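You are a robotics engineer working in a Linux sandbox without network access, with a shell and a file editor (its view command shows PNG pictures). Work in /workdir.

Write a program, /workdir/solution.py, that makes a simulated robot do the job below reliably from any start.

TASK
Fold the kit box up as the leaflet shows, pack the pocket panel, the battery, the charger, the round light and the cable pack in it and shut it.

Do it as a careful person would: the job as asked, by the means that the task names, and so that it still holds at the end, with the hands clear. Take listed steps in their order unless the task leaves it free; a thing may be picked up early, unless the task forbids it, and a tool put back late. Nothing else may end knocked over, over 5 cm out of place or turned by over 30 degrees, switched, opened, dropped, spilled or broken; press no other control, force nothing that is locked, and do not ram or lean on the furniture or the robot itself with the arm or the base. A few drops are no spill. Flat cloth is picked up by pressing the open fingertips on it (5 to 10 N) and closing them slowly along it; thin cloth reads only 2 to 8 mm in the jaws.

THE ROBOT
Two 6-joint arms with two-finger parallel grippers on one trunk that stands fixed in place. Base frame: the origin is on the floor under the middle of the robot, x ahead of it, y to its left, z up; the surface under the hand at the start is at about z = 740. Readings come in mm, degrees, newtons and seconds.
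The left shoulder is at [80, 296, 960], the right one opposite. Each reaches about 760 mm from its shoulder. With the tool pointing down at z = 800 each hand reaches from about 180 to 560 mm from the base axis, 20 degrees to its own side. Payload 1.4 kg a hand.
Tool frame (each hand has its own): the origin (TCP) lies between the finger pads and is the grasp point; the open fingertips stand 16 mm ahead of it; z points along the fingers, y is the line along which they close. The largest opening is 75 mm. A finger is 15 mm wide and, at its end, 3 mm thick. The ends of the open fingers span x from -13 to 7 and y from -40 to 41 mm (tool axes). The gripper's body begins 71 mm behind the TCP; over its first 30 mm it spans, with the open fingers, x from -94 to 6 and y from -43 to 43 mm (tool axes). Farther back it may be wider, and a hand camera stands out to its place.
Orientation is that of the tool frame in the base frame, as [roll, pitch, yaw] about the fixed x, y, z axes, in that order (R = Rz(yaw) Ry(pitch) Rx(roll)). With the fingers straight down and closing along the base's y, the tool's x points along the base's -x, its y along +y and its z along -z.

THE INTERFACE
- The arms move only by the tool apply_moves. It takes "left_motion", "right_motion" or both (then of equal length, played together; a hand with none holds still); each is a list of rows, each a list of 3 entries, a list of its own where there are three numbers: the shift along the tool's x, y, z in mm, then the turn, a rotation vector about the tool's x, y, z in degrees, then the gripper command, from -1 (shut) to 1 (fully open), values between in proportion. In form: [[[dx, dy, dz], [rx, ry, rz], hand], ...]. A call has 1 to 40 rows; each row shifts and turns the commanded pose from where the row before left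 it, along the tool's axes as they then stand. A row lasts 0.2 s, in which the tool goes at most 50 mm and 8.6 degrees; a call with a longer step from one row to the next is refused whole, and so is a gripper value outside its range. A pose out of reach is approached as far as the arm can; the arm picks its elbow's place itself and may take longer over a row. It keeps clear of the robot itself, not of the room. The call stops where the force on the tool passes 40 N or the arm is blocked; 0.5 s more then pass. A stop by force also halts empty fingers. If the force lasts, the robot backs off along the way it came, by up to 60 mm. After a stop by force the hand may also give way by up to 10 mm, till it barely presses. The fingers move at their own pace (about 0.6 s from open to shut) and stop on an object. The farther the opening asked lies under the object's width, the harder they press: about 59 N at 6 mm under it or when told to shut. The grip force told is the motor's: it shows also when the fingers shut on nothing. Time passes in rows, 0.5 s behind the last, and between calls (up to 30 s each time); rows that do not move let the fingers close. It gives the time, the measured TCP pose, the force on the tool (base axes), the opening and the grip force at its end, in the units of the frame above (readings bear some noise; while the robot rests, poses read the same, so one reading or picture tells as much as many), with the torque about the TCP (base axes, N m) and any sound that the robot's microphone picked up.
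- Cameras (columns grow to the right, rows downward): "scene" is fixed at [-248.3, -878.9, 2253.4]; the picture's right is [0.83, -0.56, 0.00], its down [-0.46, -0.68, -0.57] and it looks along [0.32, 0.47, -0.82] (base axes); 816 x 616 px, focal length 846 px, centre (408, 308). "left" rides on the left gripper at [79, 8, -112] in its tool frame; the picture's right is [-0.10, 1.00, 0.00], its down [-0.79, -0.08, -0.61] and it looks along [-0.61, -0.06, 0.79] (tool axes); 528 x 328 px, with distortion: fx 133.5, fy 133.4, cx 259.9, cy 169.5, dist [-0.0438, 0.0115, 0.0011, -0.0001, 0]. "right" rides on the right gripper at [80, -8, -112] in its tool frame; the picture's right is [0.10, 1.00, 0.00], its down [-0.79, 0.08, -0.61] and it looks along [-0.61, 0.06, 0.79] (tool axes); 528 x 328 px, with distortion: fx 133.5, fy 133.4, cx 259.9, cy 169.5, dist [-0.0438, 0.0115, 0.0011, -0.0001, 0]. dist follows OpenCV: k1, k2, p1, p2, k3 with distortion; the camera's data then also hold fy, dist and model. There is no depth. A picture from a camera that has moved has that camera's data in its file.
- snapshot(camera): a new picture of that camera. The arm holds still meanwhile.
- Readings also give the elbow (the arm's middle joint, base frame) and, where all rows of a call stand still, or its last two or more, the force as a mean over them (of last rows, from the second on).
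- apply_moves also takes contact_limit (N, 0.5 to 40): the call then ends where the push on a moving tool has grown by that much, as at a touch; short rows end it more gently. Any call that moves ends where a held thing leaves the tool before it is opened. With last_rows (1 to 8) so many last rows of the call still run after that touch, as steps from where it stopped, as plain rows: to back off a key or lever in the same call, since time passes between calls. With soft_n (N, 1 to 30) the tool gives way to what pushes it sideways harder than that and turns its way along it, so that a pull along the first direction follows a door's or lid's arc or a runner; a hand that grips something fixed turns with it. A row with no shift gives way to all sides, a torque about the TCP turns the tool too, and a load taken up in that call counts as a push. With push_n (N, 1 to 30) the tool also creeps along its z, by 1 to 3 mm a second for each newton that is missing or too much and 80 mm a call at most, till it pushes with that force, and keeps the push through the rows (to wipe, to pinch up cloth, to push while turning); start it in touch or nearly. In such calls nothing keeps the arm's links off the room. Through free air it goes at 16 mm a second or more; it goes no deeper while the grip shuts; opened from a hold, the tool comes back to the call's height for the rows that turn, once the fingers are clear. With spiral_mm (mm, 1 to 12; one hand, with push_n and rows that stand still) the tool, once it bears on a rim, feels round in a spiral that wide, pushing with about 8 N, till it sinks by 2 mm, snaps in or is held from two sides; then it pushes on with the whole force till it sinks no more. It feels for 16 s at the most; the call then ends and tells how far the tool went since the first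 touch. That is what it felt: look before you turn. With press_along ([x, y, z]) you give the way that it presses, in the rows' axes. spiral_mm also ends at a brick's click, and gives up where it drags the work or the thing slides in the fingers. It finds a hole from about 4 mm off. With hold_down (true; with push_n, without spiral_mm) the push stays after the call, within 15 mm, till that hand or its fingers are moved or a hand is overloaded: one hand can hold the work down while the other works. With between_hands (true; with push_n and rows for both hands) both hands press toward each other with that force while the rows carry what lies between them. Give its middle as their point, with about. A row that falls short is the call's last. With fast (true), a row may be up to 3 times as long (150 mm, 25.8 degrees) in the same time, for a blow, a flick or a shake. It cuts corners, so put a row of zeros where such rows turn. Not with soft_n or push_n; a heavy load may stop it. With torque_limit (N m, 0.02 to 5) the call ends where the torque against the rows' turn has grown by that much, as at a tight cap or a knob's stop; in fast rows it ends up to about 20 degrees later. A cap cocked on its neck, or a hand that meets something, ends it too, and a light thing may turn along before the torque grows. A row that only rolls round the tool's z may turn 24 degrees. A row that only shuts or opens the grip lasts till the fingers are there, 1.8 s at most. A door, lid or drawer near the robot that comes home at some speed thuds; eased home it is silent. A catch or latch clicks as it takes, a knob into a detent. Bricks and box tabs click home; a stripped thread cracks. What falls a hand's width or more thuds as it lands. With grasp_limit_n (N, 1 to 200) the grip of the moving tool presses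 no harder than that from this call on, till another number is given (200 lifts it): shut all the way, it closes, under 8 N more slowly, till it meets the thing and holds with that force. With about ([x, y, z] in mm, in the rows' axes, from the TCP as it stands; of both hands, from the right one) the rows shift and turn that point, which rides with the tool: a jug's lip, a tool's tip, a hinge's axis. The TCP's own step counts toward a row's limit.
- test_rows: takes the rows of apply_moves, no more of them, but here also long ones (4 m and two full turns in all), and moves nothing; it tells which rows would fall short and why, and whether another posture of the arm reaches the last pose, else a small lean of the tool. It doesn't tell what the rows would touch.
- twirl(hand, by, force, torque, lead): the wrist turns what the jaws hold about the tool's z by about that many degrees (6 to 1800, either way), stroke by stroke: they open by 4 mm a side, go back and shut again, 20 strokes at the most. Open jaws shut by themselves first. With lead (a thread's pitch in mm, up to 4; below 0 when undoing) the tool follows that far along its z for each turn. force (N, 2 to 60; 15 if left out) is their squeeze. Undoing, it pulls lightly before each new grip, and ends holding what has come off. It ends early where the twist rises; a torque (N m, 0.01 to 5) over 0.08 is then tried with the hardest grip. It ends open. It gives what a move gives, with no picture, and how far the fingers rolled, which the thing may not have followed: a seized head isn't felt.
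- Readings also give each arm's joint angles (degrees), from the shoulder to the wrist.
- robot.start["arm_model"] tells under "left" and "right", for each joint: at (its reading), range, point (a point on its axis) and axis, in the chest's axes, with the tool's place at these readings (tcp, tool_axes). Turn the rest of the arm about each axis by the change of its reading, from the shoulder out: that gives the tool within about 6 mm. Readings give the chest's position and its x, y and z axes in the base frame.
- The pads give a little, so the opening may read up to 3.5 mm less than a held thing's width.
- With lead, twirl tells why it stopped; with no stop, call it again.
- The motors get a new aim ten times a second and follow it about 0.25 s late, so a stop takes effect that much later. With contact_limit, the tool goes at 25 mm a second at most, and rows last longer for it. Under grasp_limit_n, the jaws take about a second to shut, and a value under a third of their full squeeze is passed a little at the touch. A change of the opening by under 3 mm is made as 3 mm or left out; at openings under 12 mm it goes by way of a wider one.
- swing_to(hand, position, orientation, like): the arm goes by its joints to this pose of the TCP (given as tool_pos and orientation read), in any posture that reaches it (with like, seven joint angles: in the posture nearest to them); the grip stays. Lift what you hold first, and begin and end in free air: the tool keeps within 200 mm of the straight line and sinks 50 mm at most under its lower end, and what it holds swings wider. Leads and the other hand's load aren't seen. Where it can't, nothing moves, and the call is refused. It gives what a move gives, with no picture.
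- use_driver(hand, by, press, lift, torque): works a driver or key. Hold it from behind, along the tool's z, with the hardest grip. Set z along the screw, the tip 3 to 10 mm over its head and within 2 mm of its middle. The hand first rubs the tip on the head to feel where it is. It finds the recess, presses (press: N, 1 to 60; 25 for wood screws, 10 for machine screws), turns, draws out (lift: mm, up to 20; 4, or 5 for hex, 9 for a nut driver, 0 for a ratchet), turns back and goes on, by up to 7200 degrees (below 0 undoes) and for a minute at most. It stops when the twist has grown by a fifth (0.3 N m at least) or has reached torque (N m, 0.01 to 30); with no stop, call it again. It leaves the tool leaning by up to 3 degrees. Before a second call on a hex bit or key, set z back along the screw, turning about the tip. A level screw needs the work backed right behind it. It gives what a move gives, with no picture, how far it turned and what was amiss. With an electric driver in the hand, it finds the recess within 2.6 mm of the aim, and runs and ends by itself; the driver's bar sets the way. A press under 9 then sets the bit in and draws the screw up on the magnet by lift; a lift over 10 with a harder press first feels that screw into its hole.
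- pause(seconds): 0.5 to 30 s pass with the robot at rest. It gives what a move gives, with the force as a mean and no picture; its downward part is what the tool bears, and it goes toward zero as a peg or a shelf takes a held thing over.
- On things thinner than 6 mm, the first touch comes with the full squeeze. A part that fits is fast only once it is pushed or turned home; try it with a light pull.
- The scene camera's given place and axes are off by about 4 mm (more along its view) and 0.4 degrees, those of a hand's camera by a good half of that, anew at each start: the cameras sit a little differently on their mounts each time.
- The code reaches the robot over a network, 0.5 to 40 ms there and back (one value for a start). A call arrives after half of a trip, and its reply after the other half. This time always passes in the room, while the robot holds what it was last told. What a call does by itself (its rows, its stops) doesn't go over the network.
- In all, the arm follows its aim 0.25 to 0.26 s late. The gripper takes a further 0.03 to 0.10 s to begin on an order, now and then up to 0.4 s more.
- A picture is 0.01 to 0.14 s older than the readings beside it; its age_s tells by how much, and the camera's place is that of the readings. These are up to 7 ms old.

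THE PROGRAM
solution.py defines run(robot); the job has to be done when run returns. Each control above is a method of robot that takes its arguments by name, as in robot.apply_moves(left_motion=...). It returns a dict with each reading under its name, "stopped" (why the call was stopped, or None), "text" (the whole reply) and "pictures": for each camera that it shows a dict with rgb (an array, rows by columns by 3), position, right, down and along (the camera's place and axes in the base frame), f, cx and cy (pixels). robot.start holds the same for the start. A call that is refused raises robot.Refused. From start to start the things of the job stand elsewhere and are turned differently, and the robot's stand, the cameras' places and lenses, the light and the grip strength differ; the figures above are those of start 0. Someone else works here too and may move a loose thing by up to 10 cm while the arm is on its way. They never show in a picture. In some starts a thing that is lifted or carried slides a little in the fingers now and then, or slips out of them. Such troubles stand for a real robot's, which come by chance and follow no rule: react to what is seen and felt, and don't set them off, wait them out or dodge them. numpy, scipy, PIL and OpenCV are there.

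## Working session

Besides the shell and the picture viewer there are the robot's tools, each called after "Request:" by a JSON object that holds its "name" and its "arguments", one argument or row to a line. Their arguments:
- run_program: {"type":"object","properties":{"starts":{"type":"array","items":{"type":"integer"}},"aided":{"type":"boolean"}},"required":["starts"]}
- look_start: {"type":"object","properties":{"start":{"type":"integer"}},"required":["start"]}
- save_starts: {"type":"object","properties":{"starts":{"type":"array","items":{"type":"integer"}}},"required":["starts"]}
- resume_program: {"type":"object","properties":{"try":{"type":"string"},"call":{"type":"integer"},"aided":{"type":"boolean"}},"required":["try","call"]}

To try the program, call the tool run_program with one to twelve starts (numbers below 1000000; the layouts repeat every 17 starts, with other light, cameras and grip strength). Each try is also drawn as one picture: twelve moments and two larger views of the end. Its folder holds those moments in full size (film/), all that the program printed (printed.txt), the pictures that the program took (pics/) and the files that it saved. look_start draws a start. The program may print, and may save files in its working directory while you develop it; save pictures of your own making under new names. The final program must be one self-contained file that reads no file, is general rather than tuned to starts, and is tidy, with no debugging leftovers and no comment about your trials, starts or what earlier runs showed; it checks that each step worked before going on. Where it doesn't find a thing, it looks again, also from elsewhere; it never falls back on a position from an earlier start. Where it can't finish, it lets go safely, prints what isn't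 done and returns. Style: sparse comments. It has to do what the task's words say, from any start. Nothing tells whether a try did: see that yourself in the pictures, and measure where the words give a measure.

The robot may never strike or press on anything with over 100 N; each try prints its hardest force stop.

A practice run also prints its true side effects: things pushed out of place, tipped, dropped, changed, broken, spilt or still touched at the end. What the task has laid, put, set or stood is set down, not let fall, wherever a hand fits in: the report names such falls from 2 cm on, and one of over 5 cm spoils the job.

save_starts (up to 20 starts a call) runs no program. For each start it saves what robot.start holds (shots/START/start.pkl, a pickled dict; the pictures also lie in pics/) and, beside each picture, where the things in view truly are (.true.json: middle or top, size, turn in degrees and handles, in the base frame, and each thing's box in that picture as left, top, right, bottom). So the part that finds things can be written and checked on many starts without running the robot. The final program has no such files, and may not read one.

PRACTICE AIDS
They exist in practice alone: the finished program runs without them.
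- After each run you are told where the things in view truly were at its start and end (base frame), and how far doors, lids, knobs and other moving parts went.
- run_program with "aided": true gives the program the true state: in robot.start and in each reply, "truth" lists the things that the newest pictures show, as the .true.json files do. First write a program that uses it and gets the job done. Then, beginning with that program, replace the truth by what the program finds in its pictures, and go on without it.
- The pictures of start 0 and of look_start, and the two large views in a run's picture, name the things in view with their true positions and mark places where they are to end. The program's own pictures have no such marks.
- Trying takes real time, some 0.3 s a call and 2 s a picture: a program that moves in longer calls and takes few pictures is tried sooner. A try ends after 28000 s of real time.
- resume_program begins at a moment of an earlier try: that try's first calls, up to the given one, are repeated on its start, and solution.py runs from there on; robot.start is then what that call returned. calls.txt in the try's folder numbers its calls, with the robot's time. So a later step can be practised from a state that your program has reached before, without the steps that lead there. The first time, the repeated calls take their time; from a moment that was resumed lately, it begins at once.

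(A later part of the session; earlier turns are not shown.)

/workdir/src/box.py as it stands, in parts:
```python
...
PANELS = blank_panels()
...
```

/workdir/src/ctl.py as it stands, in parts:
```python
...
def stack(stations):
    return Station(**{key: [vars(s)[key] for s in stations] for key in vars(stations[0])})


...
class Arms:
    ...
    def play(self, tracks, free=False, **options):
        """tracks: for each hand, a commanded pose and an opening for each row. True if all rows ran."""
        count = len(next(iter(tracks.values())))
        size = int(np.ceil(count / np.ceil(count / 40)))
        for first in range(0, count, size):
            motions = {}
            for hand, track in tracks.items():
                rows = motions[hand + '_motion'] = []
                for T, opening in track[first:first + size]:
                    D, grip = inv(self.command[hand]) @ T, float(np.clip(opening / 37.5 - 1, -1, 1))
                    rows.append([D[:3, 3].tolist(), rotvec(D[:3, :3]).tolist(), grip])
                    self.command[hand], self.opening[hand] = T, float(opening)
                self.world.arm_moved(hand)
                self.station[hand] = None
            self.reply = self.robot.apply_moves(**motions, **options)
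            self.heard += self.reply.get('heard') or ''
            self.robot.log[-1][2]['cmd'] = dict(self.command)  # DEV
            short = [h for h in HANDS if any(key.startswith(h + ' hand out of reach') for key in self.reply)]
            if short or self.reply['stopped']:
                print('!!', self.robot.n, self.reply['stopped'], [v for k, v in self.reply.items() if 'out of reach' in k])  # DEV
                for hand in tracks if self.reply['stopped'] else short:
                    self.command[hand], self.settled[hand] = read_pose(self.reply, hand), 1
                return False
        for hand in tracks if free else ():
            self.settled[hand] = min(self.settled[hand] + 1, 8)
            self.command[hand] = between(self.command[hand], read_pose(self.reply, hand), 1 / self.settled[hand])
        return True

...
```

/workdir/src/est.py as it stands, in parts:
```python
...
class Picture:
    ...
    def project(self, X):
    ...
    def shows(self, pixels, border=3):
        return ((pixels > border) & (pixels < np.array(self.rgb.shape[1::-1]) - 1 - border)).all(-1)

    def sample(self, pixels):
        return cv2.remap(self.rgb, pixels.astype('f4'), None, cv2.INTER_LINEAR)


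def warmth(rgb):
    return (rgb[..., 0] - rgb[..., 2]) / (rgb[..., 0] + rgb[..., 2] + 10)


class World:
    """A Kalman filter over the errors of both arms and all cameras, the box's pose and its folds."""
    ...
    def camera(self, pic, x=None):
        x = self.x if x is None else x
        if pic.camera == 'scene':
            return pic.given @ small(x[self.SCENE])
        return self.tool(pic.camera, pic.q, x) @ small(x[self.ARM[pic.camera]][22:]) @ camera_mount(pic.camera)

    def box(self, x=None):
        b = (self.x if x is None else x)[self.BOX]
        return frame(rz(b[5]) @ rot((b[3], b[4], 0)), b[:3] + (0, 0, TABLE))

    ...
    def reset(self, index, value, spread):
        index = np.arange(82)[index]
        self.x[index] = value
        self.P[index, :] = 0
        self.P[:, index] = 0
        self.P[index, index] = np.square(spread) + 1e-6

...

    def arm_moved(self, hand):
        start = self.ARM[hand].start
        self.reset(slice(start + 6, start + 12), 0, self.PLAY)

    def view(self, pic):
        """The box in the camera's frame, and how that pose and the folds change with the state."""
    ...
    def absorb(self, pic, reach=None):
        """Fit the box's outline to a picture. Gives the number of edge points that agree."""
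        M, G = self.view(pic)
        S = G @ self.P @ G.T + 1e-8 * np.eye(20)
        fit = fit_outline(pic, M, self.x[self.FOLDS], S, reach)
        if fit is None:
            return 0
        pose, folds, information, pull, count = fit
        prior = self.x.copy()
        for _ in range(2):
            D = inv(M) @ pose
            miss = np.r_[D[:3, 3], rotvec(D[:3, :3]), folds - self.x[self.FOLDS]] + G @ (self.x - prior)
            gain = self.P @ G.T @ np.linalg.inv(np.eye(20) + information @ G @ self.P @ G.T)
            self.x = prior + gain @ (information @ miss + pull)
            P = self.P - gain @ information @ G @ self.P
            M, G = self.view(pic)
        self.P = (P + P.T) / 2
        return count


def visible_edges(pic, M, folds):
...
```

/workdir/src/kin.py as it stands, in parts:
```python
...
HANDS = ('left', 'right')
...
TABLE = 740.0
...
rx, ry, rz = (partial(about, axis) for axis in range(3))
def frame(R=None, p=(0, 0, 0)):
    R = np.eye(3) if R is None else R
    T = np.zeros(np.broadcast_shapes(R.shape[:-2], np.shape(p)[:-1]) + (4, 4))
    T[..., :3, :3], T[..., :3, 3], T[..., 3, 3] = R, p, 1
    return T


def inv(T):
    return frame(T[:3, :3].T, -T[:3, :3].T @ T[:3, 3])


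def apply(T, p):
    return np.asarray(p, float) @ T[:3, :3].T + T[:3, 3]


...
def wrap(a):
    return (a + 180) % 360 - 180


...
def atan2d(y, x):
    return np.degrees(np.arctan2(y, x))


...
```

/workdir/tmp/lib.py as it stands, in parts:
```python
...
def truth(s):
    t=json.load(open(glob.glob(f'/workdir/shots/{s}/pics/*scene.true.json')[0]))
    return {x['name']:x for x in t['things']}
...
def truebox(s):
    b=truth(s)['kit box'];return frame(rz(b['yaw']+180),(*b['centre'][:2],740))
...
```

Request:
{"name": "run_program", "arguments": {
  "starts": [26,27,28,29,30,31,32,33],
  "aided": true
}}

```text
start 26: the program ran to its end; ended at 16 s after 23 calls; force stops 0; side effects: none; picture: runs/051_start26/film.png
truly, at the start (base frame, mm): kit box middle [510.0, 133.0, 741.0], turned -176.0 degrees; pocket panel middle [695.0, -396.0, 748.0], turned -93.0 degrees; kit box inside top [510.0, 131.0, 743.0], turned -176.0 degrees; battery middle [415.0, -338.0, 749.0], turned 56.0 degrees; charger middle [569.0, 448.0, 749.0], turned -167.0 degrees; round light middle [387.0, 381.0, 749.0], turned 154.0 degrees; cable pack middle [665.0, 337.0, 749.0], turned -94.0 degrees; kit box right front ear middle [373.0, 240.0, 741.0], turned to -0.0 degrees (shut 90.0, open 0.0); kit box right side middle [382.0, 123.0, 741.0], turned to 0.0 degrees (shut 90.0, open 0.0); kit box front wall middle [501.0, 251.0, 741.0], turned to -0.0 degrees (shut 90.0, open 0.0); kit box wall top middle [499.0, 280.0, 741.0], turned to -0.0 degrees (shut 90.0, open 0.0); kit box inner wall middle [497.0, 310.0, 741.0], turned to -0.0 degrees (shut 90.0, open 0.0); kit box right back ear middle [391.0, 6.0, 741.0], turned to 0.0 degrees (shut 90.0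, open 0.0); kit box lid flap middle [535.0, -206.0, 741.0], turned to 0.0 degrees (shut 90.0, open 0.0); kit box right lid wing middle [410.0, -110.0, 741.0], turned to 0.0 degrees (shut 90.0, open 0.0); kit box back wall middle [518.0, 15.0, 741.0], turned to -0.0 degrees (shut 90.0, open 0.0)
truly, at the end (base frame, mm): kit box middle [510.0, 133.0, 741.0], turned -176.0 degrees; pocket panel middle [695.0, -396.0, 748.0], turned -93.0 degrees; kit box inside top [510.0, 131.0, 743.0], turned -176.0 degrees; battery middle [415.0, -338.0, 749.0], turned 56.0 degrees; charger middle [569.0, 448.0, 749.0], turned -167.0 degrees; round light middle [387.0, 381.0, 749.0], turned 154.0 degrees; cable pack middle [665.0, 337.0, 749.0], turned -94.0 degrees
truly, parts that move: kit box right front ear turns from 90 (shut) to 0 (open) degrees: -0 at the start, -0 to -0 on the way, -0 at the end; kit box right side turns from 90 (shut) to 0 (open) degrees: 0 at the start, 0 to 0 on the way, 0 at the end; kit box front wall turns from 90 (shut) to 0 (open) degrees: -0 at the start, -0 to -0 on the way, -0 at the end; kit box wall top turns from 90 (shut) to 0 (open) degrees: -0 at the start, -0 to -0 on the way, -0 at the end; kit box inner wall turns from 90 (shut) to 0 (open) degrees: -0 at the start, -0 to -0 on the way, -0 at the end; kit box right back ear turns from 90 (shut) to 0 (open) degrees: 0 at the start, 0 to 0 on the way, 0 at the end; kit box lid flap turns from 90 (shut) to 0 (open) degrees: 0 at the start, 0 to 0 on the way, 0 at the end; kit box right lid wing turns from 90 (shut) to 0 (open) degrees: 0 at the start, 0 to 0 on the way, 0 at the end

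start 27: the program ran to its end; ended at 15 s after 23 calls; force stops 0; side effects: none; picture: runs/051_start27/film.png
truly, at the start (base frame, mm): kit box middle [369.0, -11.0, 741.0], turned -167.0 degrees; pocket panel middle [444.0, -465.0, 748.0], turned 156.0 degrees; kit box inside top [369.0, -13.0, 743.0], turned -167.0 degrees; battery middle [269.0, -525.0, 749.0], turned 149.0 degrees; charger middle [210.0, 394.0, 749.0], turned 18.0 degrees; round light middle [394.0, 300.0, 749.0], turned -176.0 degrees; cable pack middle [274.0, 253.0, 749.0], turned -124.0 degrees; kit box front wall middle [342.0, 104.0, 741.0], turned to -0.0 degrees (shut 90.0, open 0.0); kit box wall top middle [335.0, 133.0, 741.0], turned to -0.0 degrees (shut 90.0, open 0.0); kit box inner wall middle [328.0, 161.0, 741.0], turned to -0.0 degrees (shut 90.0, open 0.0); kit box right front ear middle [217.0, 73.0, 741.0], turned to -0.0 degrees (shut 90.0, open 0.0); kit box right side middle [244.0, -41.0, 741.0], turned to 0.0 degrees (shut 90.0, open 0.0); kit box left front ear middle [466.0, 133.0, 741.0], turned to -0.0 degrees (shut 90.0, open 0.0); kit box left side middle [494.0, 18.0, 741.0], turned to 0.0 degrees (shut 90.0, open 0.0); kit box right back ear middle [272.0, -155.0, 741.0], turned to 0.0 degrees (shut 90.0, open 0.0); kit box right lid wing middle [309.0, -267.0, 741.0], turned to 0.0 degrees (shut 90.0, open 0.0)
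truly, at the end (base frame, mm): kit box middle [369.0, -11.0, 741.0], turned -167.0 degrees; pocket panel middle [444.0, -465.0, 748.0], turned 156.0 degrees; kit box inside top [369.0, -13.0, 743.0], turned -167.0 degrees; battery middle [269.0, -525.0, 749.0], turned 149.0 degrees; charger middle [210.0, 394.0, 749.0], turned 18.0 degrees; round light middle [394.0, 300.0, 749.0], turned -176.0 degrees; cable pack middle [274.0, 253.0, 749.0], turned -124.0 degrees
truly, parts that move: kit box front wall turns from 90 (shut) to 0 (open) degrees: -0 at the start, -0 to -0 on the way, -0 at the end; kit box wall top turns from 90 (shut) to 0 (open) degrees: -0 at the start, -0 to -0 on the way, -0 at the end; kit box inner wall turns from 90 (shut) to 0 (open) degrees: -0 at the start, -0 to -0 on the way, -0 at the end; kit box right front ear turns from 90 (shut) to 0 (open) degrees: -0 at the start, -0 to -0 on the way, -0 at the end; kit box right side turns from 90 (shut) to 0 (open) degrees: 0 at the start, 0 to 0 on the way, 0 at the end; kit box left front ear turns from 90 (shut) to 0 (open) degrees: -0 at the start, -0 to -0 on the way, -0 at the end; kit box left side turns from 90 (shut) to 0 (open) degrees: 0 at the start, 0 to 0 on the way, 0 at the end; kit box right back ear turns from 90 (shut) to 0 (open) degrees: 0 at the start, 0 to 0 on the way, 0 at the end

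start 28: the program ran to its end; ended at 16 s after 23 calls; force stops 0; side effects: none; picture: runs/051_start28/film.png
truly, at the start (base frame, mm): kit box middle [477.0, 65.0, 741.0], turned -172.0 degrees; pocket panel middle [514.0, -450.0, 748.0], turned 162.0 degrees; kit box inside top [477.0, 63.0, 743.0], turned -172.0 degrees; battery middle [387.0, -375.0, 749.0], turned 91.0 degrees; charger middle [661.0, 311.0, 749.0], turned 40.0 degrees; round light middle [575.0, 333.0, 749.0], turned -20.0 degrees; cable pack middle [336.0, 395.0, 749.0], turned 148.0 degrees; kit box right lid wing middle [394.0, -184.0, 741.0], turned to 0.0 degrees (shut 90.0, open 0.0); kit box lid flap middle [526.0, -271.0, 741.0], turned to 0.0 degrees (shut 90.0, open 0.0); kit box inner wall middle [451.0, 241.0, 741.0], turned to -0.0 degrees (shut 90.0, open 0.0); kit box right front ear middle [333.0, 163.0, 741.0], turned to -0.0 degrees (shut 90.0, open 0.0); kit box wall top middle [456.0, 212.0, 741.0], turned to -0.0 degrees (shut 90.0, open 0.0); kit box front wall middle [460.0, 182.0, 741.0], turned to -0.0 degrees (shut 90.0, open 0.0); kit box lid middle [510.0, -164.0, 741.0], turned to 0.0 degrees (shut 90.0, open 0.0)
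truly, at the end (base frame, mm): kit box middle [477.0, 65.0, 741.0], turned -172.0 degrees; pocket panel middle [514.0, -450.0, 748.0], turned 162.0 degrees; kit box inside top [477.0, 63.0, 743.0], turned -172.0 degrees; battery middle [387.0, -375.0, 749.0], turned 91.0 degrees; charger middle [661.0, 311.0, 749.0], turned 40.0 degrees; round light middle [575.0, 333.0, 749.0], turned -20.0 degrees; cable pack middle [336.0, 395.0, 749.0], turned 148.0 degrees
truly, parts that move: kit box right lid wing turns from 90 (shut) to 0 (open) degrees: 0 at the start, 0 to 0 on the way, 0 at the end; kit box lid flap turns from 90 (shut) to 0 (open) degrees: 0 at the start, 0 to 0 on the way, 0 at the end; kit box inner wall turns from 90 (shut) to 0 (open) degrees: -0 at the start, -0 to -0 on the way, -0 at the end; kit box right front ear turns from 90 (shut) to 0 (open) degrees: -0 at the start, -0 to -0 on the way, -0 at the end; kit box wall top turns from 90 (shut) to 0 (open) degrees: -0 at the start, -0 to -0 on the way, -0 at the end; kit box front wall turns from 90 (shut) to 0 (open) degrees: -0 at the start, -0 to -0 on the way, -0 at the end; kit box lid turns from 90 (shut) to 0 (open) degrees: 0 at the start, 0 to 0 on the way, 0 at the end; kit box right back ear turns from 90 (shut) to 0 (open) degrees: 0 at the start, 0 to 0 on the way, 0 at the end

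start 29: the program ran to its end; ended at 16 s after 23 calls; force stops 0; side effects: none; picture: runs/051_start29/film.png
truly, at the start (base frame, mm): kit box middle [413.0, 143.0, 741.0], turned -178.0 degrees; pocket panel middle [402.0, -459.0, 748.0], turned 92.0 degrees; kit box inside top [413.0, 141.0, 743.0], turned -178.0 degrees; battery middle [360.0, -338.0, 749.0], turned -9.0 degrees; charger middle [332.0, 403.0, 749.0], turned 103.0 degrees; round light middle [311.0, 508.0, 749.0], turned 156.0 degrees; cable pack middle [667.0, 450.0, 749.0], turned -42.0 degrees; kit box right front ear middle [280.0, 255.0, 741.0], turned to -0.0 degrees (shut 90.0, open 0.0); kit box front wall middle [408.0, 261.0, 741.0], turned to -0.0 degrees (shut 90.0, open 0.0); kit box wall top middle [406.0, 291.0, 741.0], turned to -0.0 degrees (shut 90.0, open 0.0); kit box right side middle [284.0, 137.0, 741.0], turned to 0.0 degrees (shut 90.0, open 0.0); kit box inner wall middle [405.0, 320.0, 741.0], turned to -0.0 degrees (shut 90.0, open 0.0); kit box lid flap middle [426.0, -197.0, 741.0], turned to 0.0 degrees (shut 90.0, open 0.0); kit box left front ear middle [536.0, 265.0, 741.0], turned to -0.0 degrees (shut 90.0, open 0.0); kit box right back ear middle [289.0, 20.0, 741.0], turned to 0.0 degrees (shut 90.0, open 0.0); kit box back wall middle [417.0, 24.0, 741.0], turned to -0.0 degrees (shut 90.0, open 0.0)
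truly, at the end (base frame, mm): kit box middle [413.0, 143.0, 741.0], turned -178.0 degrees; pocket panel middle [402.0, -459.0, 748.0], turned 92.0 degrees; kit box inside top [413.0, 141.0, 743.0], turned -178.0 degrees; battery middle [360.0, -338.0, 749.0], turned -9.0 degrees; charger middle [332.0, 403.0, 749.0], turned 103.0 degrees; round light middle [311.0, 508.0, 749.0], turned 156.0 degrees; cable pack middle [667.0, 450.0, 749.0], turned -42.0 degrees
truly, parts that move: kit box right front ear turns from 90 (shut) to 0 (open) degrees: -0 at the start, -0 to -0 on the way, -0 at the end; kit box front wall turns from 90 (shut) to 0 (open) degrees: -0 at the start, -0 to -0 on the way, -0 at the end; kit box wall top turns from 90 (shut) to 0 (open) degrees: -0 at the start, -0 to -0 on the way, -0 at the end; kit box right side turns from 90 (shut) to 0 (open) degrees: 0 at the start, 0 to 0 on the way, 0 at the end; kit box inner wall turns from 90 (shut) to 0 (open) degrees: -0 at the start, -0 to -0 on the way, -0 at the end; kit box lid flap turns from 90 (shut) to 0 (open) degrees: 0 at the start, 0 to 0 on the way, 0 at the end; kit box left front ear turns from 90 (shut) to 0 (open) degrees: -0 at the start, -0 to -0 on the way, -0 at the end; kit box right back ear turns from 90 (shut) to 0 (open) degrees: 0 at the start, 0 to 0 on the way, 0 at the end

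start 30: the program ran to its end; ended at 15 s after 23 calls; force stops 0; side effects: none; picture: runs/051_start30/film.png
truly, at the start (base frame, mm): kit box middle [500.0, 67.0, 741.0], turned 172.0 degrees; pocket panel middle [602.0, -424.0, 748.0], turned 95.0 degrees; kit box inside top [500.0, 65.0, 743.0], turned 172.0 degrees; battery middle [470.0, -425.0, 749.0], turned -147.0 degrees; charger middle [350.0, 321.0, 749.0], turned -130.0 degrees; round light middle [443.0, 339.0, 749.0], turned 95.0 degrees; cable pack middle [547.0, 396.0, 749.0], turned -67.0 degrees; kit box lid flap middle [453.0, -270.0, 741.0], turned to 0.0 degrees (shut 90.0, open 0.0); kit box right lid wing middle [351.0, -149.0, 741.0], turned to 0.0 degrees (shut 90.0, open 0.0); kit box lid middle [468.0, -162.0, 741.0], turned to 0.0 degrees (shut 90.0, open 0.0); kit box right front ear middle [390.0, 201.0, 741.0], turned to -0.0 degrees (shut 90.0, open 0.0)
truly, at the end (base frame, mm): kit box middle [500.0, 67.0, 741.0], turned 172.0 degrees; pocket panel middle [602.0, -424.0, 748.0], turned 95.0 degrees; kit box inside top [500.0, 65.0, 743.0], turned 172.0 degrees; battery middle [470.0, -425.0, 749.0], turned -147.0 degrees; charger middle [350.0, 321.0, 749.0], turned -130.0 degrees; round light middle [443.0, 339.0, 749.0], turned 95.0 degrees; cable pack middle [547.0, 396.0, 749.0], turned -67.0 degrees
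truly, parts that move: kit box lid flap turns from 90 (shut) to 0 (open) degrees: 0 at the start, 0 to 0 on the way, 0 at the end; kit box right lid wing turns from 90 (shut) to 0 (open) degrees: 0 at the start, 0 to 0 on the way, 0 at the end; kit box lid turns from 90 (shut) to 0 (open) degrees: 0 at the start, 0 to 0 on the way, 0 at the end; kit box right front ear turns from 90 (shut) to 0 (open) degrees: -0 at the start, -0 to -0 on the way, -0 at the end; kit box right side turns from 90 (shut) to 0 (open) degrees: 0 at the start, 0 to 0 on the way, 0 at the end; kit box right back ear turns from 90 (shut) to 0 (open) degrees: 0 at the start, 0 to 0 on the way, 0 at the end; kit box front wall turns from 90 (shut) to 0 (open) degrees: -0 at the start, -0 to -0 on the way, -0 at the end; kit box wall top turns from 90 (shut) to 0 (open) degrees: -0 at the start, -0 to -0 on the way, -0 at the end

start 31: the program ran to its end; ended at 15 s after 23 calls; force stops 0; side effects: none; picture: runs/051_start31/film.png
truly, at the start (base frame, mm): kit box middle [443.0, 36.0, 741.0], turned 146.0 degrees; pocket panel middle [530.0, -412.0, 748.0], turned 95.0 degrees; kit box inside top [442.0, 35.0, 743.0], turned 146.0 degrees; battery middle [319.0, -409.0, 749.0], turned -70.0 degrees; charger middle [325.0, 328.0, 749.0], turned -120.0 degrees; round light middle [556.0, 411.0, 749.0], turned -175.0 degrees; cable pack middle [603.0, 285.0, 749.0], turned 142.0 degrees; kit box right front ear middle [404.0, 205.0, 741.0], turned to -0.0 degrees (shut 90.0, open 0.0); kit box right side middle [337.0, 108.0, 741.0], turned to 0.0 degrees (shut 90.0, open 0.0); kit box front wall middle [510.0, 134.0, 741.0], turned to -0.0 degrees (shut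 90.0, open 0.0); kit box wall top middle [527.0, 158.0, 741.0], turned to -0.0 degrees (shut 90.0, open 0.0); kit box right back ear middle [271.0, 11.0, 741.0], turned to 0.0 degrees (shut 90.0, open 0.0); kit box inner wall middle [543.0, 183.0, 741.0], turned to -0.0 degrees (shut 90.0, open 0.0); kit box lid flap middle [251.0, -244.0, 741.0], turned to 0.0 degrees (shut 90.0, open 0.0); kit box left lid wing middle [408.0, -224.0, 741.0], turned to 0.0 degrees (shut 90.0, open 0.0); kit box back wall middle [376.0, -62.0, 741.0], turned to -0.0 degrees (shut 90.0, open 0.0)
truly, at the end (base frame, mm): kit box middle [443.0, 36.0, 741.0], turned 146.0 degrees; pocket panel middle [530.0, -412.0, 748.0], turned 95.0 degrees; kit box inside top [442.0, 35.0, 743.0], turned 146.0 degrees; battery middle [319.0, -409.0, 749.0], turned -70.0 degrees; charger middle [325.0, 328.0, 749.0], turned -120.0 degrees; round light middle [556.0, 411.0, 749.0], turned -175.0 degrees; cable pack middle [603.0, 285.0, 749.0], turned 142.0 degrees
truly, parts that move: kit box right front ear turns from 90 (shut) to 0 (open) degrees: -0 at the start, -0 to -0 on the way, -0 at the end; kit box right side turns from 90 (shut) to 0 (open) degrees: 0 at the start, 0 to 0 on the way, 0 at the end; kit box front wall turns from 90 (shut) to 0 (open) degrees: -0 at the start, -0 to -0 on the way, -0 at the end; kit box wall top turns from 90 (shut) to 0 (open) degrees: -0 at the start, -0 to -0 on the way, -0 at the end; kit box right back ear turns from 90 (shut) to 0 (open) degrees: 0 at the start, 0 to 0 on the way, 0 at the end; kit box inner wall turns from 90 (shut) to 0 (open) degrees: -0 at the start, -0 to -0 on the way, -0 at the end; kit box lid flap turns from 90 (shut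) to 0 (open) degrees: 0 at the start, 0 to 0 on the way, 0 at the end; kit box left lid wing turns from 90 (shut) to 0 (open) degrees: 0 at the start, 0 to 0 on the way, 0 at the end

start 32: the program ran to its end; ended at 15 s after 23 calls; force stops 0; side effects: none; picture: runs/051_start32/film.png
truly, at the start (base frame, mm): kit box middle [354.0, 116.0, 741.0], turned -160.0 degrees; pocket panel middle [488.0, -418.0, 748.0], turned -6.0 degrees; kit box inside top [354.0, 114.0, 743.0], turned -160.0 degrees; battery middle [263.0, -311.0, 749.0], turned -91.0 degrees; charger middle [535.0, 372.0, 749.0], turned 143.0 degrees; round light middle [242.0, 524.0, 749.0], turned -114.0 degrees; cable pack middle [245.0, 368.0, 749.0], turned -149.0 degrees; kit box wall top middle [303.0, 255.0, 741.0], turned to -0.0 degrees (shut 90.0, open 0.0); kit box front wall middle [313.0, 227.0, 741.0], turned to -0.0 degrees (shut 90.0, open 0.0); kit box inner wall middle [293.0, 283.0, 741.0], turned to -0.0 degrees (shut 90.0, open 0.0); kit box left front ear middle [434.0, 270.0, 741.0], turned to -0.0 degrees (shut 90.0, open 0.0); kit box right front ear middle [193.0, 183.0, 741.0], turned to -0.0 degrees (shut 90.0, open 0.0); kit box left side middle [474.0, 160.0, 741.0], turned to 0.0 degrees (shut 90.0, open 0.0); kit box right side middle [233.0, 72.0, 741.0], turned to 0.0 degrees (shut 90.0, open 0.0); kit box right lid wing middle [324.0, -145.0, 741.0], turned to 0.0 degrees (shut 90.0, open 0.0); kit box lid flap middle [470.0, -203.0, 741.0], turned to 0.0 degrees (shut 90.0, open 0.0)
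truly, at the end (base frame, mm): kit box middle [354.0, 116.0, 741.0], turned -160.0 degrees; pocket panel middle [488.0, -418.0, 748.0], turned -6.0 degrees; kit box inside top [354.0, 114.0, 743.0], turned -160.0 degrees; battery middle [263.0, -311.0, 749.0], turned -91.0 degrees; charger middle [535.0, 372.0, 749.0], turned 143.0 degrees; round light middle [242.0, 524.0, 749.0], turned -114.0 degrees; cable pack middle [245.0, 368.0, 749.0], turned -149.0 degrees
truly, parts that move: kit box wall top turns from 90 (shut) to 0 (open) degrees: -0 at the start, -0 to -0 on the way, -0 at the end; kit box front wall turns from 90 (shut) to 0 (open) degrees: -0 at the start, -0 to -0 on the way, -0 at the end; kit box inner wall turns from 90 (shut) to 0 (open) degrees: -0 at the start, -0 to -0 on the way, -0 at the end; kit box left front ear turns from 90 (shut) to 0 (open) degrees: -0 at the start, -0 to -0 on the way, -0 at the end; kit box right front ear turns from 90 (shut) to 0 (open) degrees: -0 at the start, -0 to -0 on the way, -0 at the end; kit box left side turns from 90 (shut) to 0 (open) degrees: 0 at the start, 0 to 0 on the way, 0 at the end; kit box right side turns from 90 (shut) to 0 (open) degrees: 0 at the start, 0 to 0 on the way, 0 at the end; kit box right lid wing turns from 90 (shut) to 0 (open) degrees: 0 at the start, 0 to 0 on the way, 0 at the end

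start 33: the program ran to its end; ended at 17 s after 23 calls; force stops 0; side effects: none; picture: runs/051_start33/film.png
truly, at the start (base frame, mm): kit box middle [407.0, -53.0, 741.0], turned -178.0 degrees; pocket panel middle [635.0, -478.0, 748.0], turned 166.0 degrees; kit box inside top [407.0, -55.0, 743.0], turned -178.0 degrees; battery middle [439.0, -460.0, 749.0], turned 153.0 degrees; charger middle [588.0, 388.0, 749.0], turned 43.0 degrees; round light middle [572.0, 290.0, 749.0], turned -117.0 degrees; cable pack middle [468.0, 235.0, 749.0], turned 63.0 degrees; kit box lid flap middle [417.0, -393.0, 741.0], turned to 0.0 degrees (shut 90.0, open 0.0); kit box right lid wing middle [297.0, -292.0, 741.0], turned to 0.0 degrees (shut 90.0, open 0.0); kit box lid middle [414.0, -285.0, 741.0], turned to 0.0 degrees (shut 90.0, open 0.0); kit box left lid wing middle [532.0, -284.0, 741.0], turned to 0.0 degrees (shut 90.0, open 0.0); kit box right back ear middle [283.0, -175.0, 741.0], turned to 0.0 degrees (shut 90.0, open 0.0); kit box back wall middle [411.0, -172.0, 741.0], turned to -0.0 degrees (shut 90.0, open 0.0); kit box inner wall middle [402.0, 124.0, 741.0], turned to -0.0 degrees (shut 90.0, open 0.0)
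truly, at the end (base frame, mm): kit box middle [407.0, -53.0, 741.0], turned -178.0 degrees; pocket panel middle [635.0, -478.0, 748.0], turned 166.0 degrees; kit box inside top [407.0, -55.0, 743.0], turned -178.0 degrees; battery middle [439.0, -460.0, 749.0], turned 153.0 degrees; charger middle [588.0, 388.0, 749.0], turned 43.0 degrees; round light middle [572.0, 290.0, 749.0], turned -117.0 degrees; cable pack middle [468.0, 235.0, 749.0], turned 63.0 degrees; kit box right lid wing middle [297.0, -292.0, 741.0], turned to 0.0 degrees (shut 90.0, open 0.0)
truly, parts that move: kit box lid flap turns from 90 (shut) to 0 (open) degrees: 0 at the start, 0 to 0 on the way, 0 at the end; kit box right lid wing turns from 90 (shut) to 0 (open) degrees: 0 at the start, 0 to 0 on the way, 0 at the end; kit box lid turns from 90 (shut) to 0 (open) degrees: 0 at the start, 0 to 0 on the way, 0 at the end; kit box left lid wing turns from 90 (shut) to 0 (open) degrees: 0 at the start, 0 to 0 on the way, 0 at the end; kit box right back ear turns from 90 (shut) to 0 (open) degrees: 0 at the start, 0 to 0 on the way, 0 at the end; kit box back wall turns from 90 (shut) to 0 (open) degrees: -0 at the start, -0 to -0 on the way, -0 at the end; kit box inner wall turns from 90 (shut) to 0 (open) degrees: -0 at the start, -0 to -0 on the way, -0 at the end; kit box right front ear turns from 90 (shut) to 0 (open) degrees: -0 at the start, -0 to -0 on the way, -0 at the end
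```

```bash
cd /workdir && cat >> tmp/lib.py <<'E'
def survey(s):
    out,tr=pickle.load(open(glob.glob(f'/workdir/runs/05[01]_start{s+17}/survey.pkl')[0],'rb'))
    return [Picture(*o) for o in out]
def sheet(ims,cols,out='tmp/m.png'):
    H=max(i.shape[0] for i in ims);W=max(i.shape[1] for i in ims)
    o=np.zeros((H*((len(ims)+cols-1)//cols),W*cols,3),'u1')
    for k,i in enumerate(ims): o[k//cols*H:k//cols*H+i.shape[0],k%cols*W:k%cols*W+i.shape[1]]=np.clip(i,0,255)
    cv2.imwrite(out,o[...,::-1])
E
cat > tmp/t.py <<'E'
exec(open('tmp/lib.py').read())
sheet([cv2.resize(p.rgb,(480,300)) for p in survey(5)],4)
E
python3 tmp/t.py
```

```text
(no output)
```

View /workdir/tmp/m.png

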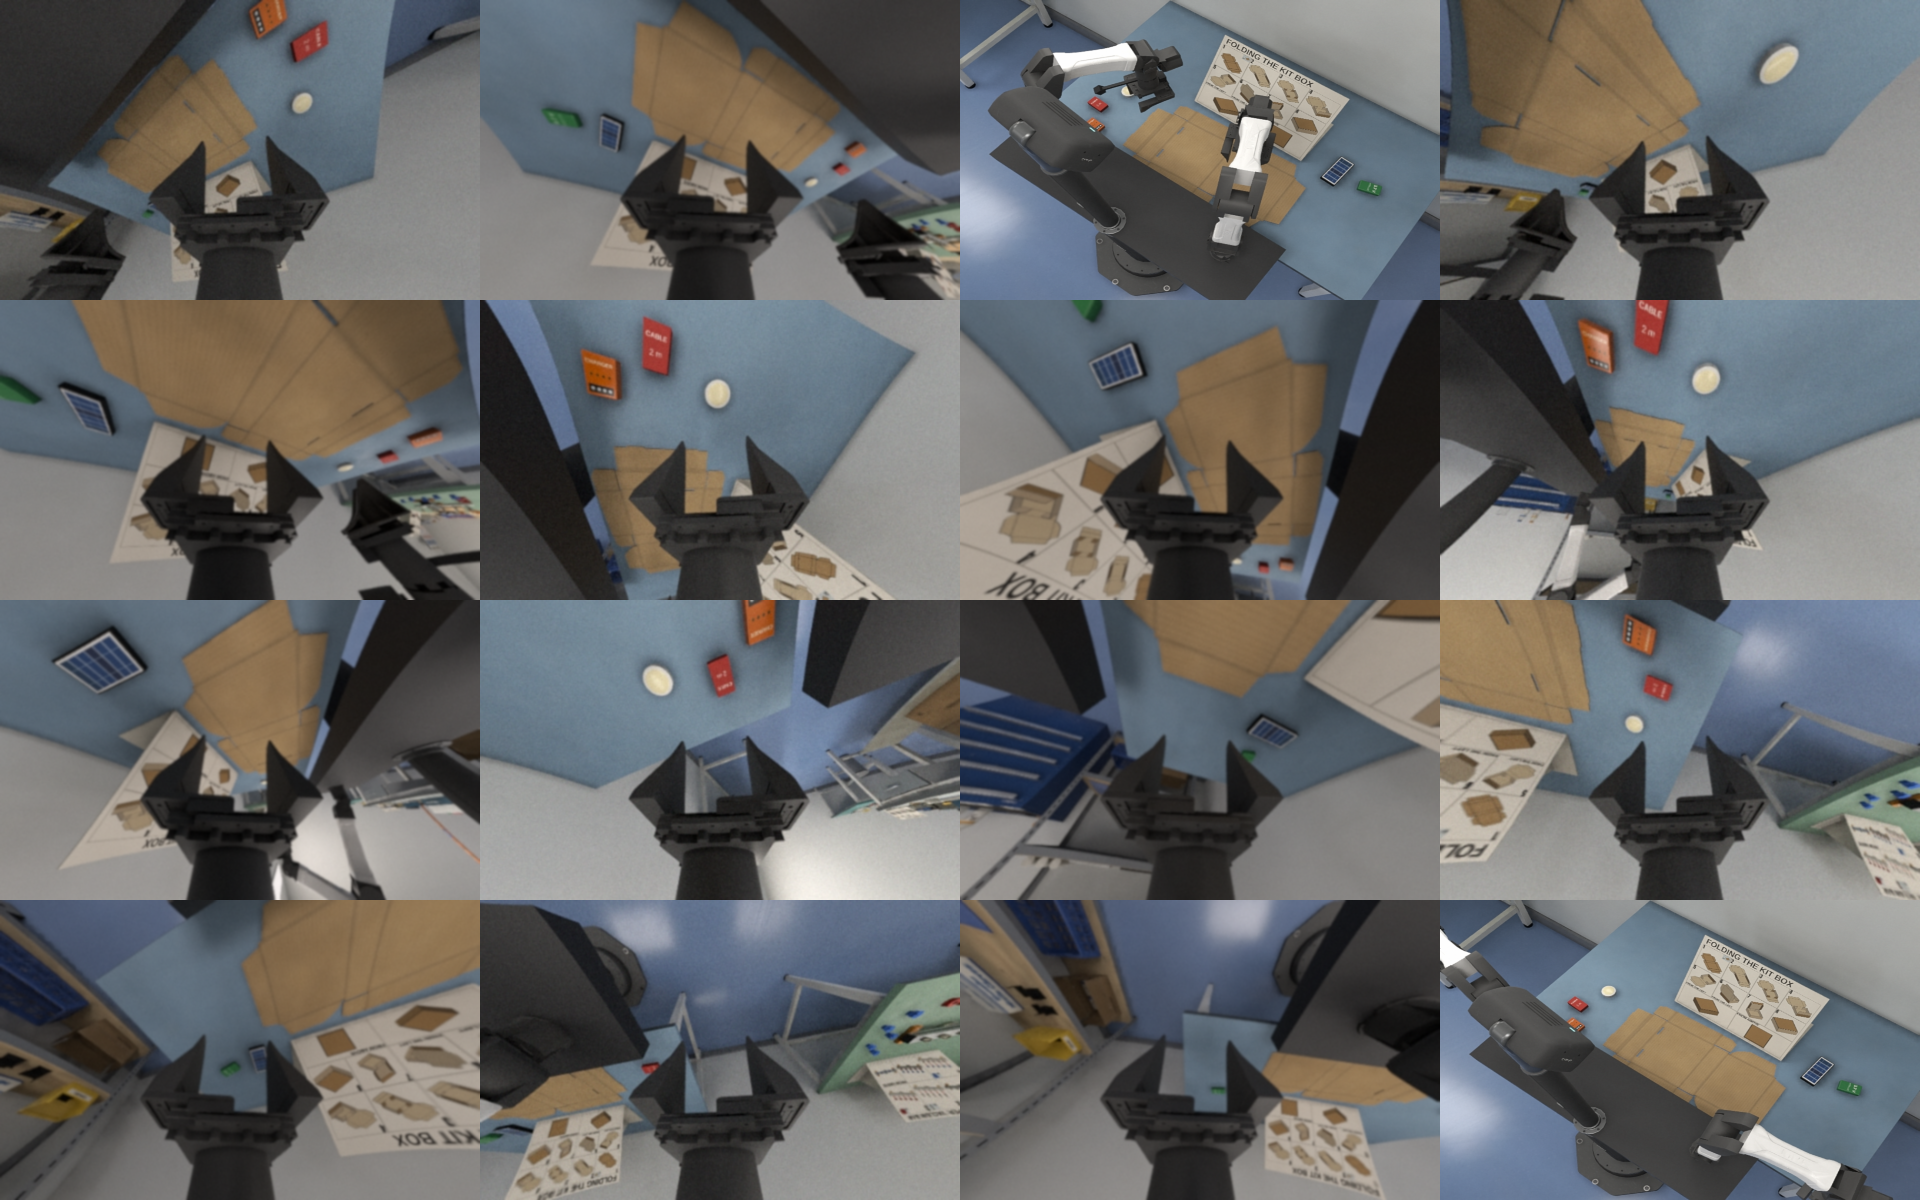

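```bash
cd /workdir && cat > src/see.py <<'E'


CELL = 4.0
MAP = np.stack(np.meshgrid(np.arange(60, 900, CELL), np.arange(-700, 700, CELL), [TABLE], indexing='ij'), -1)[:, :, 0]


def colours_at(world, pic, points):
    """What a picture shows at a sheet of points; black where they are out of its view."""
    X = apply(inv(world.camera(pic)), points)
    pixels = pic.project(X)
    return pic.sample(np.where((pic.shows(pixels, 1) & (X[..., 2] > 10))[..., None], pixels, -9))


def best_placing(evidence, stencil, yaws):
    """Where on the map a stencil, a function of x and y, agrees best with the evidence; and how well."""
    span = np.arange(-400, 401, CELL)
    square = np.stack(np.meshgrid(span, span, indexing='ij'), -1)
    best = (-np.inf,)
    for yaw in yaws:
        kernel = stencil(square @ rz(yaw)[:2, :2]).astype('f4')
        scores = cv2.filter2D(evidence.astype('f4'), -1, kernel, borderType=cv2.BORDER_CONSTANT) / abs(kernel).sum()
        cell = np.unravel_index(scores.argmax(), scores.shape)
        best = max(best, (scores[cell], *MAP[cell][:2], yaw))
    return best


def blank_stencil():
    shape = np.zeros((1200, 1200), 'u1')
    for *_, outline in PANELS.values():
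        cv2.fillPoly(shape, [np.round(outline[:, ::-1] + 600).astype('i4')], 1)
    shape = 2.0 * shape - cv2.dilate(shape, np.ones((61, 61), 'u1'))
    return lambda p: shape[tuple(np.moveaxis(p + 600, -1, 0).astype(int))]


def calibrate(pictures):
    """Find the flat blank, and with its outline the errors of the cameras and arms."""
    warm = np.array([warmth(colours_at(World(), pic, MAP)) for pic in pictures])
    card, table = (warm > 0.17).sum(0), (warm < -0.05).sum(0)
    score, x, y, yaw = best_placing((card - table) / (card + table + 1), blank_stencil(), range(-180, 180, 4))
    best = (0, None)
    for first in range(0, len(pictures), 3) if score > 0.4 else ():
        world, waiting = World(), pictures[first:] + pictures[:first]
        world.reset(World.BOX, (x, y, 0, 0, 0, yaw), (15, 15, 0, 0, 0, 3))
        for _ in range(2):
            waiting = [pic for pic in waiting if not world.absorb(pic)]
        best = max(best, (len(pictures) - len(waiting), world), key=lambda pair: pair[0])
        if best[0] > 0.8 * len(pictures):
            break
    print('blank', round(score, 2), x, y, yaw, first, best[0], end=' ')  # DEV
    return best[1] if best[0] > 0.5 * len(pictures) else None
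E
python3 - <<'E'
import re
s=open('/workdir/src/est.py').read()
s=s.replace('''    def arm_moved(self, hand):
        start = self.ARM[hand].start
        self.reset(slice(start + 6, start + 12), 0, self.PLAY)
''','''    def forget_play(self, hand):
        start = self.ARM[hand].start
        self.reset(slice(start + 6, start + 12), 0, self.PLAY)
''').replace('''        self.P = (P + P.T) / 2
''','''        self.P = (P + P.T) / 2
        if pic.camera in HANDS:
            self.forget_play(pic.camera)
''')
open('/workdir/src/est.py','w').write(s)
s=open('/workdir/src/ctl.py').read()
s=s.replace("                self.world.arm_moved(hand)\n","")
open('/workdir/src/ctl.py','w').write(s)
E
cat > tmp/t.py <<'E'
exec(open('tmp/lib.py').read())
W={}
for s in range(17):
    P=survey(s);P=[P[-1]]+P[:2]+P[3:13];t=time.time();w=calibrate(P);T=truebox(s);W[s]=(w.x,w.P)
    import copy
    print(s,'err',w.x[World.BOX][[0,1]]-T[:2,3],round(wrap(w.x[67]-atan2d(T[1,0],T[0,0])),1),[copy.deepcopy(w).absorb(p) for p in P],round(time.time()-t))
pickle.dump(W,open('tmp/worlds.pkl','wb'))
E
python3 tmp/t.py
```

```text
blank 0.71 356.0 100.0 -24 0 12 0 err [-1.9  3.3] -0.6 [327, 284, 239, 250, 229, 254, 232, 289, 212, 70, 0, 177, 147] 8
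blank 0.69 456.0 44.0 -20 0 13 1 err [-1.7  2.8] 0.1 [382, 263, 312, 264, 295, 123, 116, 172, 202, 46, 74, 226, 227] 7
blank 0.77 448.0 124.0 8 0 13 2 err [-3.7 -0.8] -0.3 [383, 291, 258, 318, 294, 105, 95, 225, 163, 85, 42, 255, 220] 8
blank 0.64 416.0 92.0 -8 0 13 3 err [-1.   6.2] 0.7 [384, 282, 292, 303, 323, 182, 201, 201, 229, 71, 49, 232, 190] 6
blank 0.76 424.0 -16.0 8 0 12 4 err [ 3.4 -0.8] 0.3 [370, 252, 279, 241, 284, 86, 169, 107, 263, 0, 111, 143, 179] 6
blank 0.77 308.0 -12.0 4 0 12 5 err [-4.5  0.2] -0.1 [255, 297, 307, 289, 237, 249, 309, 230, 319, 0, 99, 125, 179] 6
blank 0.75 324.0 -128.0 -180 0 12 6 err [-0.9  3.4] 0.3 [243, 302, 316, 309, 264, 270, 284, 276, 287, 0, 80, 135, 176] 6
blank 0.78 472.0 56.0 0 0 13 7 err [-0.6 -2.6] -0.4 [385, 273, 283, 302, 313, 83, 143, 196, 196, 56, 82, 243, 259] 7
blank 0.79 368.0 76.0 -12 0 13 8 err [1.  0.6] -0.2 [371, 310, 281, 326, 262, 254, 253, 269, 253, 52, 53, 162, 175] 7
blank 0.69 508.0 136.0 4 0 13 9 err [-1.1 -0.6] 0.1 [377, 263, 200, 305, 263, 119, 84, 261, 191, 96, 40, 272, 239] 7
blank 0.75 364.0 -16.0 16 0 12 10 err [2.4 0.5] 0.2 [375, 292, 307, 298, 321, 235, 255, 217, 313, 0, 112, 129, 217] 7
blank 0.7 480.0 76.0 8 0 13 11 err [-1.8 -0.1] 0.2 [385, 259, 269, 288, 294, 87, 168, 196, 199, 62, 76, 247, 249] 8
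blank 0.8 412.0 140.0 4 0 13 12 err [-1.4 -0. ] 0.4 [379, 304, 277, 294, 304, 169, 160, 248, 165, 96, 16, 245, 197] 9
blank 0.64 492.0 64.0 -8 0 13 13 err [5.7 0.5] -0.3 [378, 277, 263, 321, 302, 131, 93, 166, 248, 41, 74, 187, 260] 7
blank 0.75 440.0 40.0 -32 0 13 14 err [-1.9  1.5] -0.2 [358, 291, 288, 312, 265, 128, 164, 233, 159, 46, 52, 220, 183] 7
blank 0.7 356.0 112.0 20 0 13 15 err [-3.6  1.1] 0.2 [380, 307, 297, 261, 337, 186, 170, 238, 234, 77, 46, 208, 196] 9
blank 0.73 412.0 -60.0 4 0 12 16 err [-5.5 -6.4] -0.7 [384, 298, 316, 269, 295, 175, 227, 168, 321, 0, 138, 148, 260] 9
```

```bash
cd /workdir && cat >> tmp/lib.py <<'E'
def surveyed(s):
    P=survey(s);P=[P[-1]]+P[:2]+P[3:13];w=World();w.x,w.P=pickle.load(open('/workdir/tmp/worlds.pkl','rb'))[s];return w,P
E
cat > tmp/t.py <<'E'
exec(open('tmp/lib.py').read())
ims=[]
for s in range(17):
    w,P=surveyed(s);C=np.array([colours_at(w,p,MAP) for p in P]);N=[]
    for c in C:
        card=(blank_stencil()(apply(inv(w.box()),MAP)[...,:2].clip(-599,599))>0)&(warmth(c)>.17)
        N.append(c/np.median(c[card],0)*(170,135,90))
    N=np.array(N);N[N.max(-1)<75]=np.nan
    ims.append(np.nan_to_num(np.nanmedian(N,0))[::-1,::-1])
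sheet(ims,5)
E
python3 tmp/t.py 2>/dev/null
```

```text
(no output)
```

View /workdir/tmp/m.png

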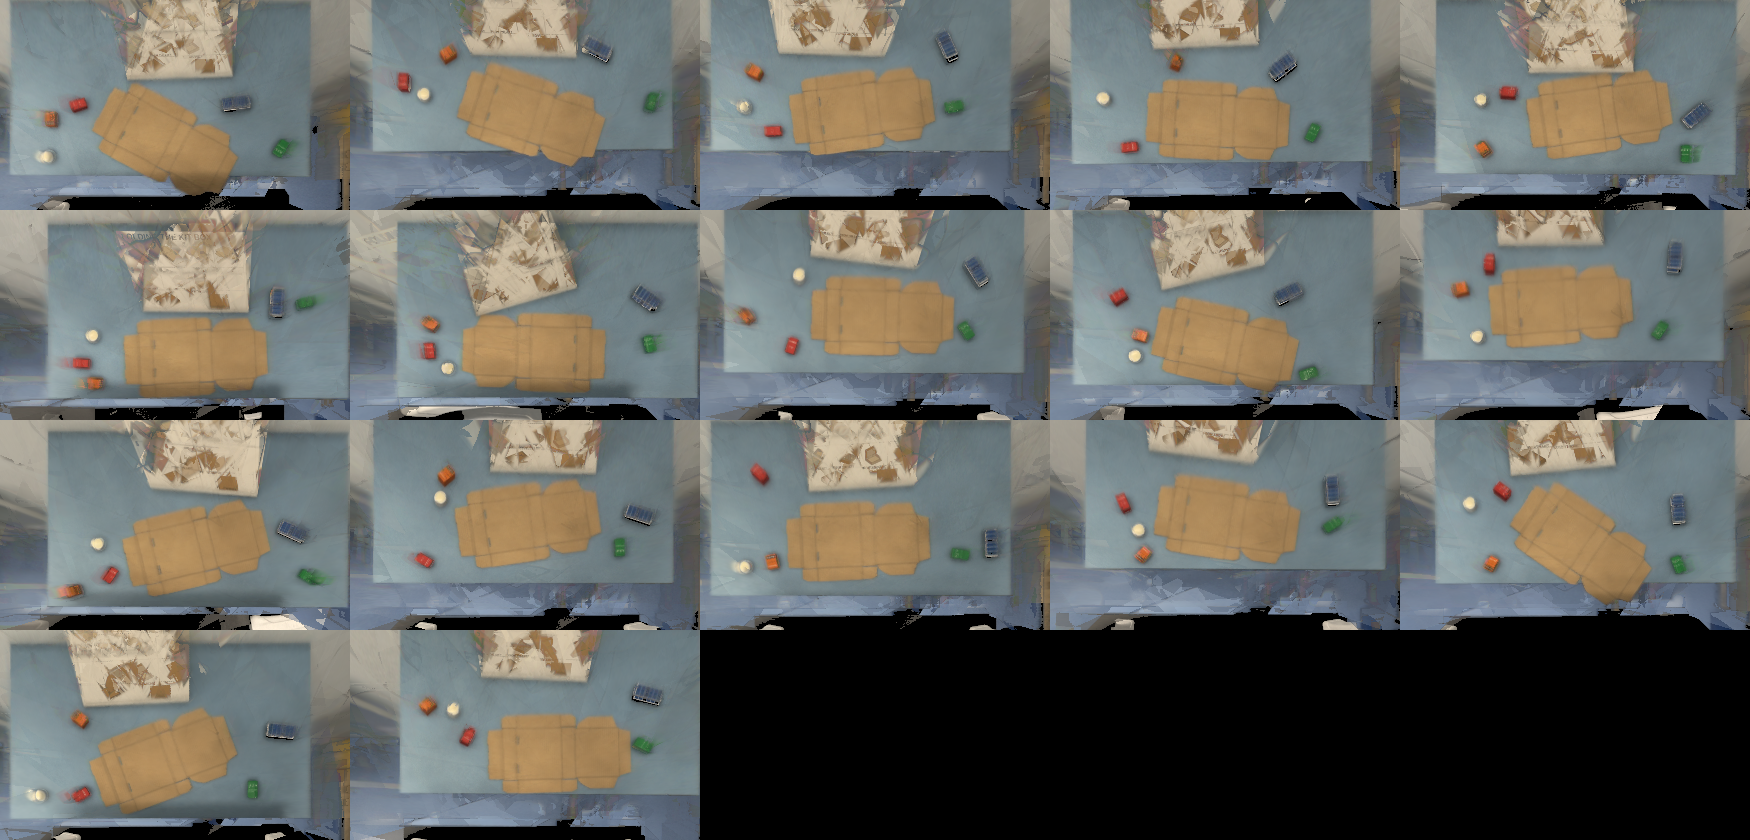

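```bash
cd /workdir && cat > tmp/t.py <<'E'
exec(open('tmp/lib.py').read())
np.set_printoptions(precision=2)
from collections import defaultdict
D=defaultdict(list);st=blank_stencil();tabs=[];ims=[]
for s in range(17):
    w,P=surveyed(s);tr=truth(s)
    best={}
    for p in P:
        c=colours_at(w,p,MAP);m=(MAP[...,0]>330)&(MAP[...,0]<800)&(abs(MAP[...,1])<500)&(warmth(c)<-.05)
        tab=np.median(c[m],0);tabs.append((s,p.camera,tab))
        def f(c):
            l=np.log((c+3)/(tab+3));return np.c_[l[:,0]-l[:,1],l[:,2]-l[:,1],l[:,1]]
        ok=c.max(-1)>55
        D['table'].append(f(c[m])[::20])
        D['card'].append(f(c[(st(apply(inv(w.box()),MAP)[...,:2].clip(-599,599))>0)&(warmth(c)>.1)])[::20])
        if s in (7,9,13):D['floor'].append(f(c[(MAP[...,0]>200)&(MAP[...,0]<240)&(abs(MAP[...,1])<400)&(warmth(c)<-.05)]))
        D['grip'].append(f(p.rgb[270:320:3,240:280:3].reshape(-1,3))) if p.camera!='scene' else 0
        if s==5:D['leaf'].append(f(c[(MAP[...,0]>500)&(MAP[...,0]<510)&(MAP[...,1]<100)&(MAP[...,1]>-280)&ok]))
        for n in ('pocket panel','battery','charger','round light','cable pack'):
            t=tr[n];T=frame(rz(t['yaw']),np.add(t['centre'],(0,0,9)))
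            g=np.stack(np.meshgrid(np.arange(-10,11,2.),np.arange(-14,15,2.),[0]),-1)[:,:,0]
            d=np.linalg.norm(w.camera(p)[:3,3]-T[:3,3])/p.focal[0]
            cc=colours_at(w,p,apply(T,g)).reshape(-1,3)
            if d<3 and np.percentile(cc.max(-1),20)>60:
                D[n].append(f(cc))
                if d<best.get(n,(9,))[0]:best[n]=(d,colours_at(w,p,apply(T,np.stack(np.meshgrid(np.arange(-50,50,1.),np.arange(-70,70,1.),[0]),-1)[:,:,0]))/tab*(100,130,150))
    ims.append(np.vstack([best.get(n,(0,np.zeros((140,100,3))))[1] for n in ('pocket panel','battery','charger','round light','cable pack')]))
for k,v in D.items():
    v=np.vstack(v);print(k,*[np.percentile(v[:,i],[1,10,50,90,99]) for i in range(3)])
print([(c[0],t.round().astype(int).tolist()) for s,c,t in tabs[:13]]);print(tr['pocket panel'])
sheet(ims,17)
E
python3 tmp/t.py 2>/dev/null
```

```text
table [-0.16 -0.02  0.    0.08  0.15] [-0.24 -0.05 -0.    0.01  0.11] [-1.43 -0.56 -0.    0.15  0.35]
card [0.26 0.32 0.35 0.36 0.37] [-0.46 -0.45 -0.43 -0.38 -0.27] [-0.8  -0.09  0.05  0.15  0.25]
pocket panel [-0.24 -0.17 -0.01  0.05  0.09] [0.03 0.1  0.19 0.29 0.34] [-1.05 -0.86 -0.55 -0.3  -0.11]
battery [-0.88 -0.71 -0.46 -0.13  0.07] [-0.78 -0.7  -0.56 -0.37 -0.23] [-0.29 -0.21 -0.09  0.19  0.9 ]
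charger [0.17 0.47 0.73 0.82 0.88] [-1.47 -0.95 -0.67 -0.32 -0.13] [-0.74 -0.38 -0.2   0.12  0.36]
round light [0.14 0.2  0.21 0.22 0.23] [-0.32 -0.32 -0.3  -0.25 -0.13] [0.28 0.44 0.51 0.59 0.65]
cable pack [0.48 0.69 1.06 1.19 1.25] [-0.25 -0.23 -0.2  -0.17 -0.13] [-0.89 -0.79 -0.61 -0.13  0.19]
grip [0.07 0.13 0.16 0.2  0.23] [-0.2  -0.15 -0.12 -0.07 -0.02] [-1.78 -1.5  -1.12 -0.88 -0.7 ]
leaf [0.18 0.19 0.21 0.27 0.41] [-0.51 -0.27 -0.19 -0.18 -0.17] [-0.57 -0.17  0.24  0.4   0.49]
floor [-0.17 -0.02  0.02  0.09  0.15] [-0.08 -0.01  0.1   0.14  0.4 ] [-1.75 -1.1  -0.24  0.17  0.33]
[('s', [91, 111, 130]), ('l', [107, 126, 146]), ('r', [80, 96, 111]), ('l', [99, 118, 136]), ('r', [78, 95, 109]), ('l', [104, 123, 142]), ('r', [79, 96, 110]), ('l', [91, 108, 124]), ('r', [76, 92, 106]), ('l', [106, 125, 145]), ('r', [72, 88, 101]), ('l', [96, 113, 131]), ('r', [76, 91, 104])]
{'name': 'pocket panel', 'centre': [635.0, -478.0, 748.0], 'size': [52.0, 110.0, 16.0], 'yaw': 166.0, 'tilt': 0, 'foot_top_z': [740.0, 756.0], 'box': [553, 101, 615, 137]}
```

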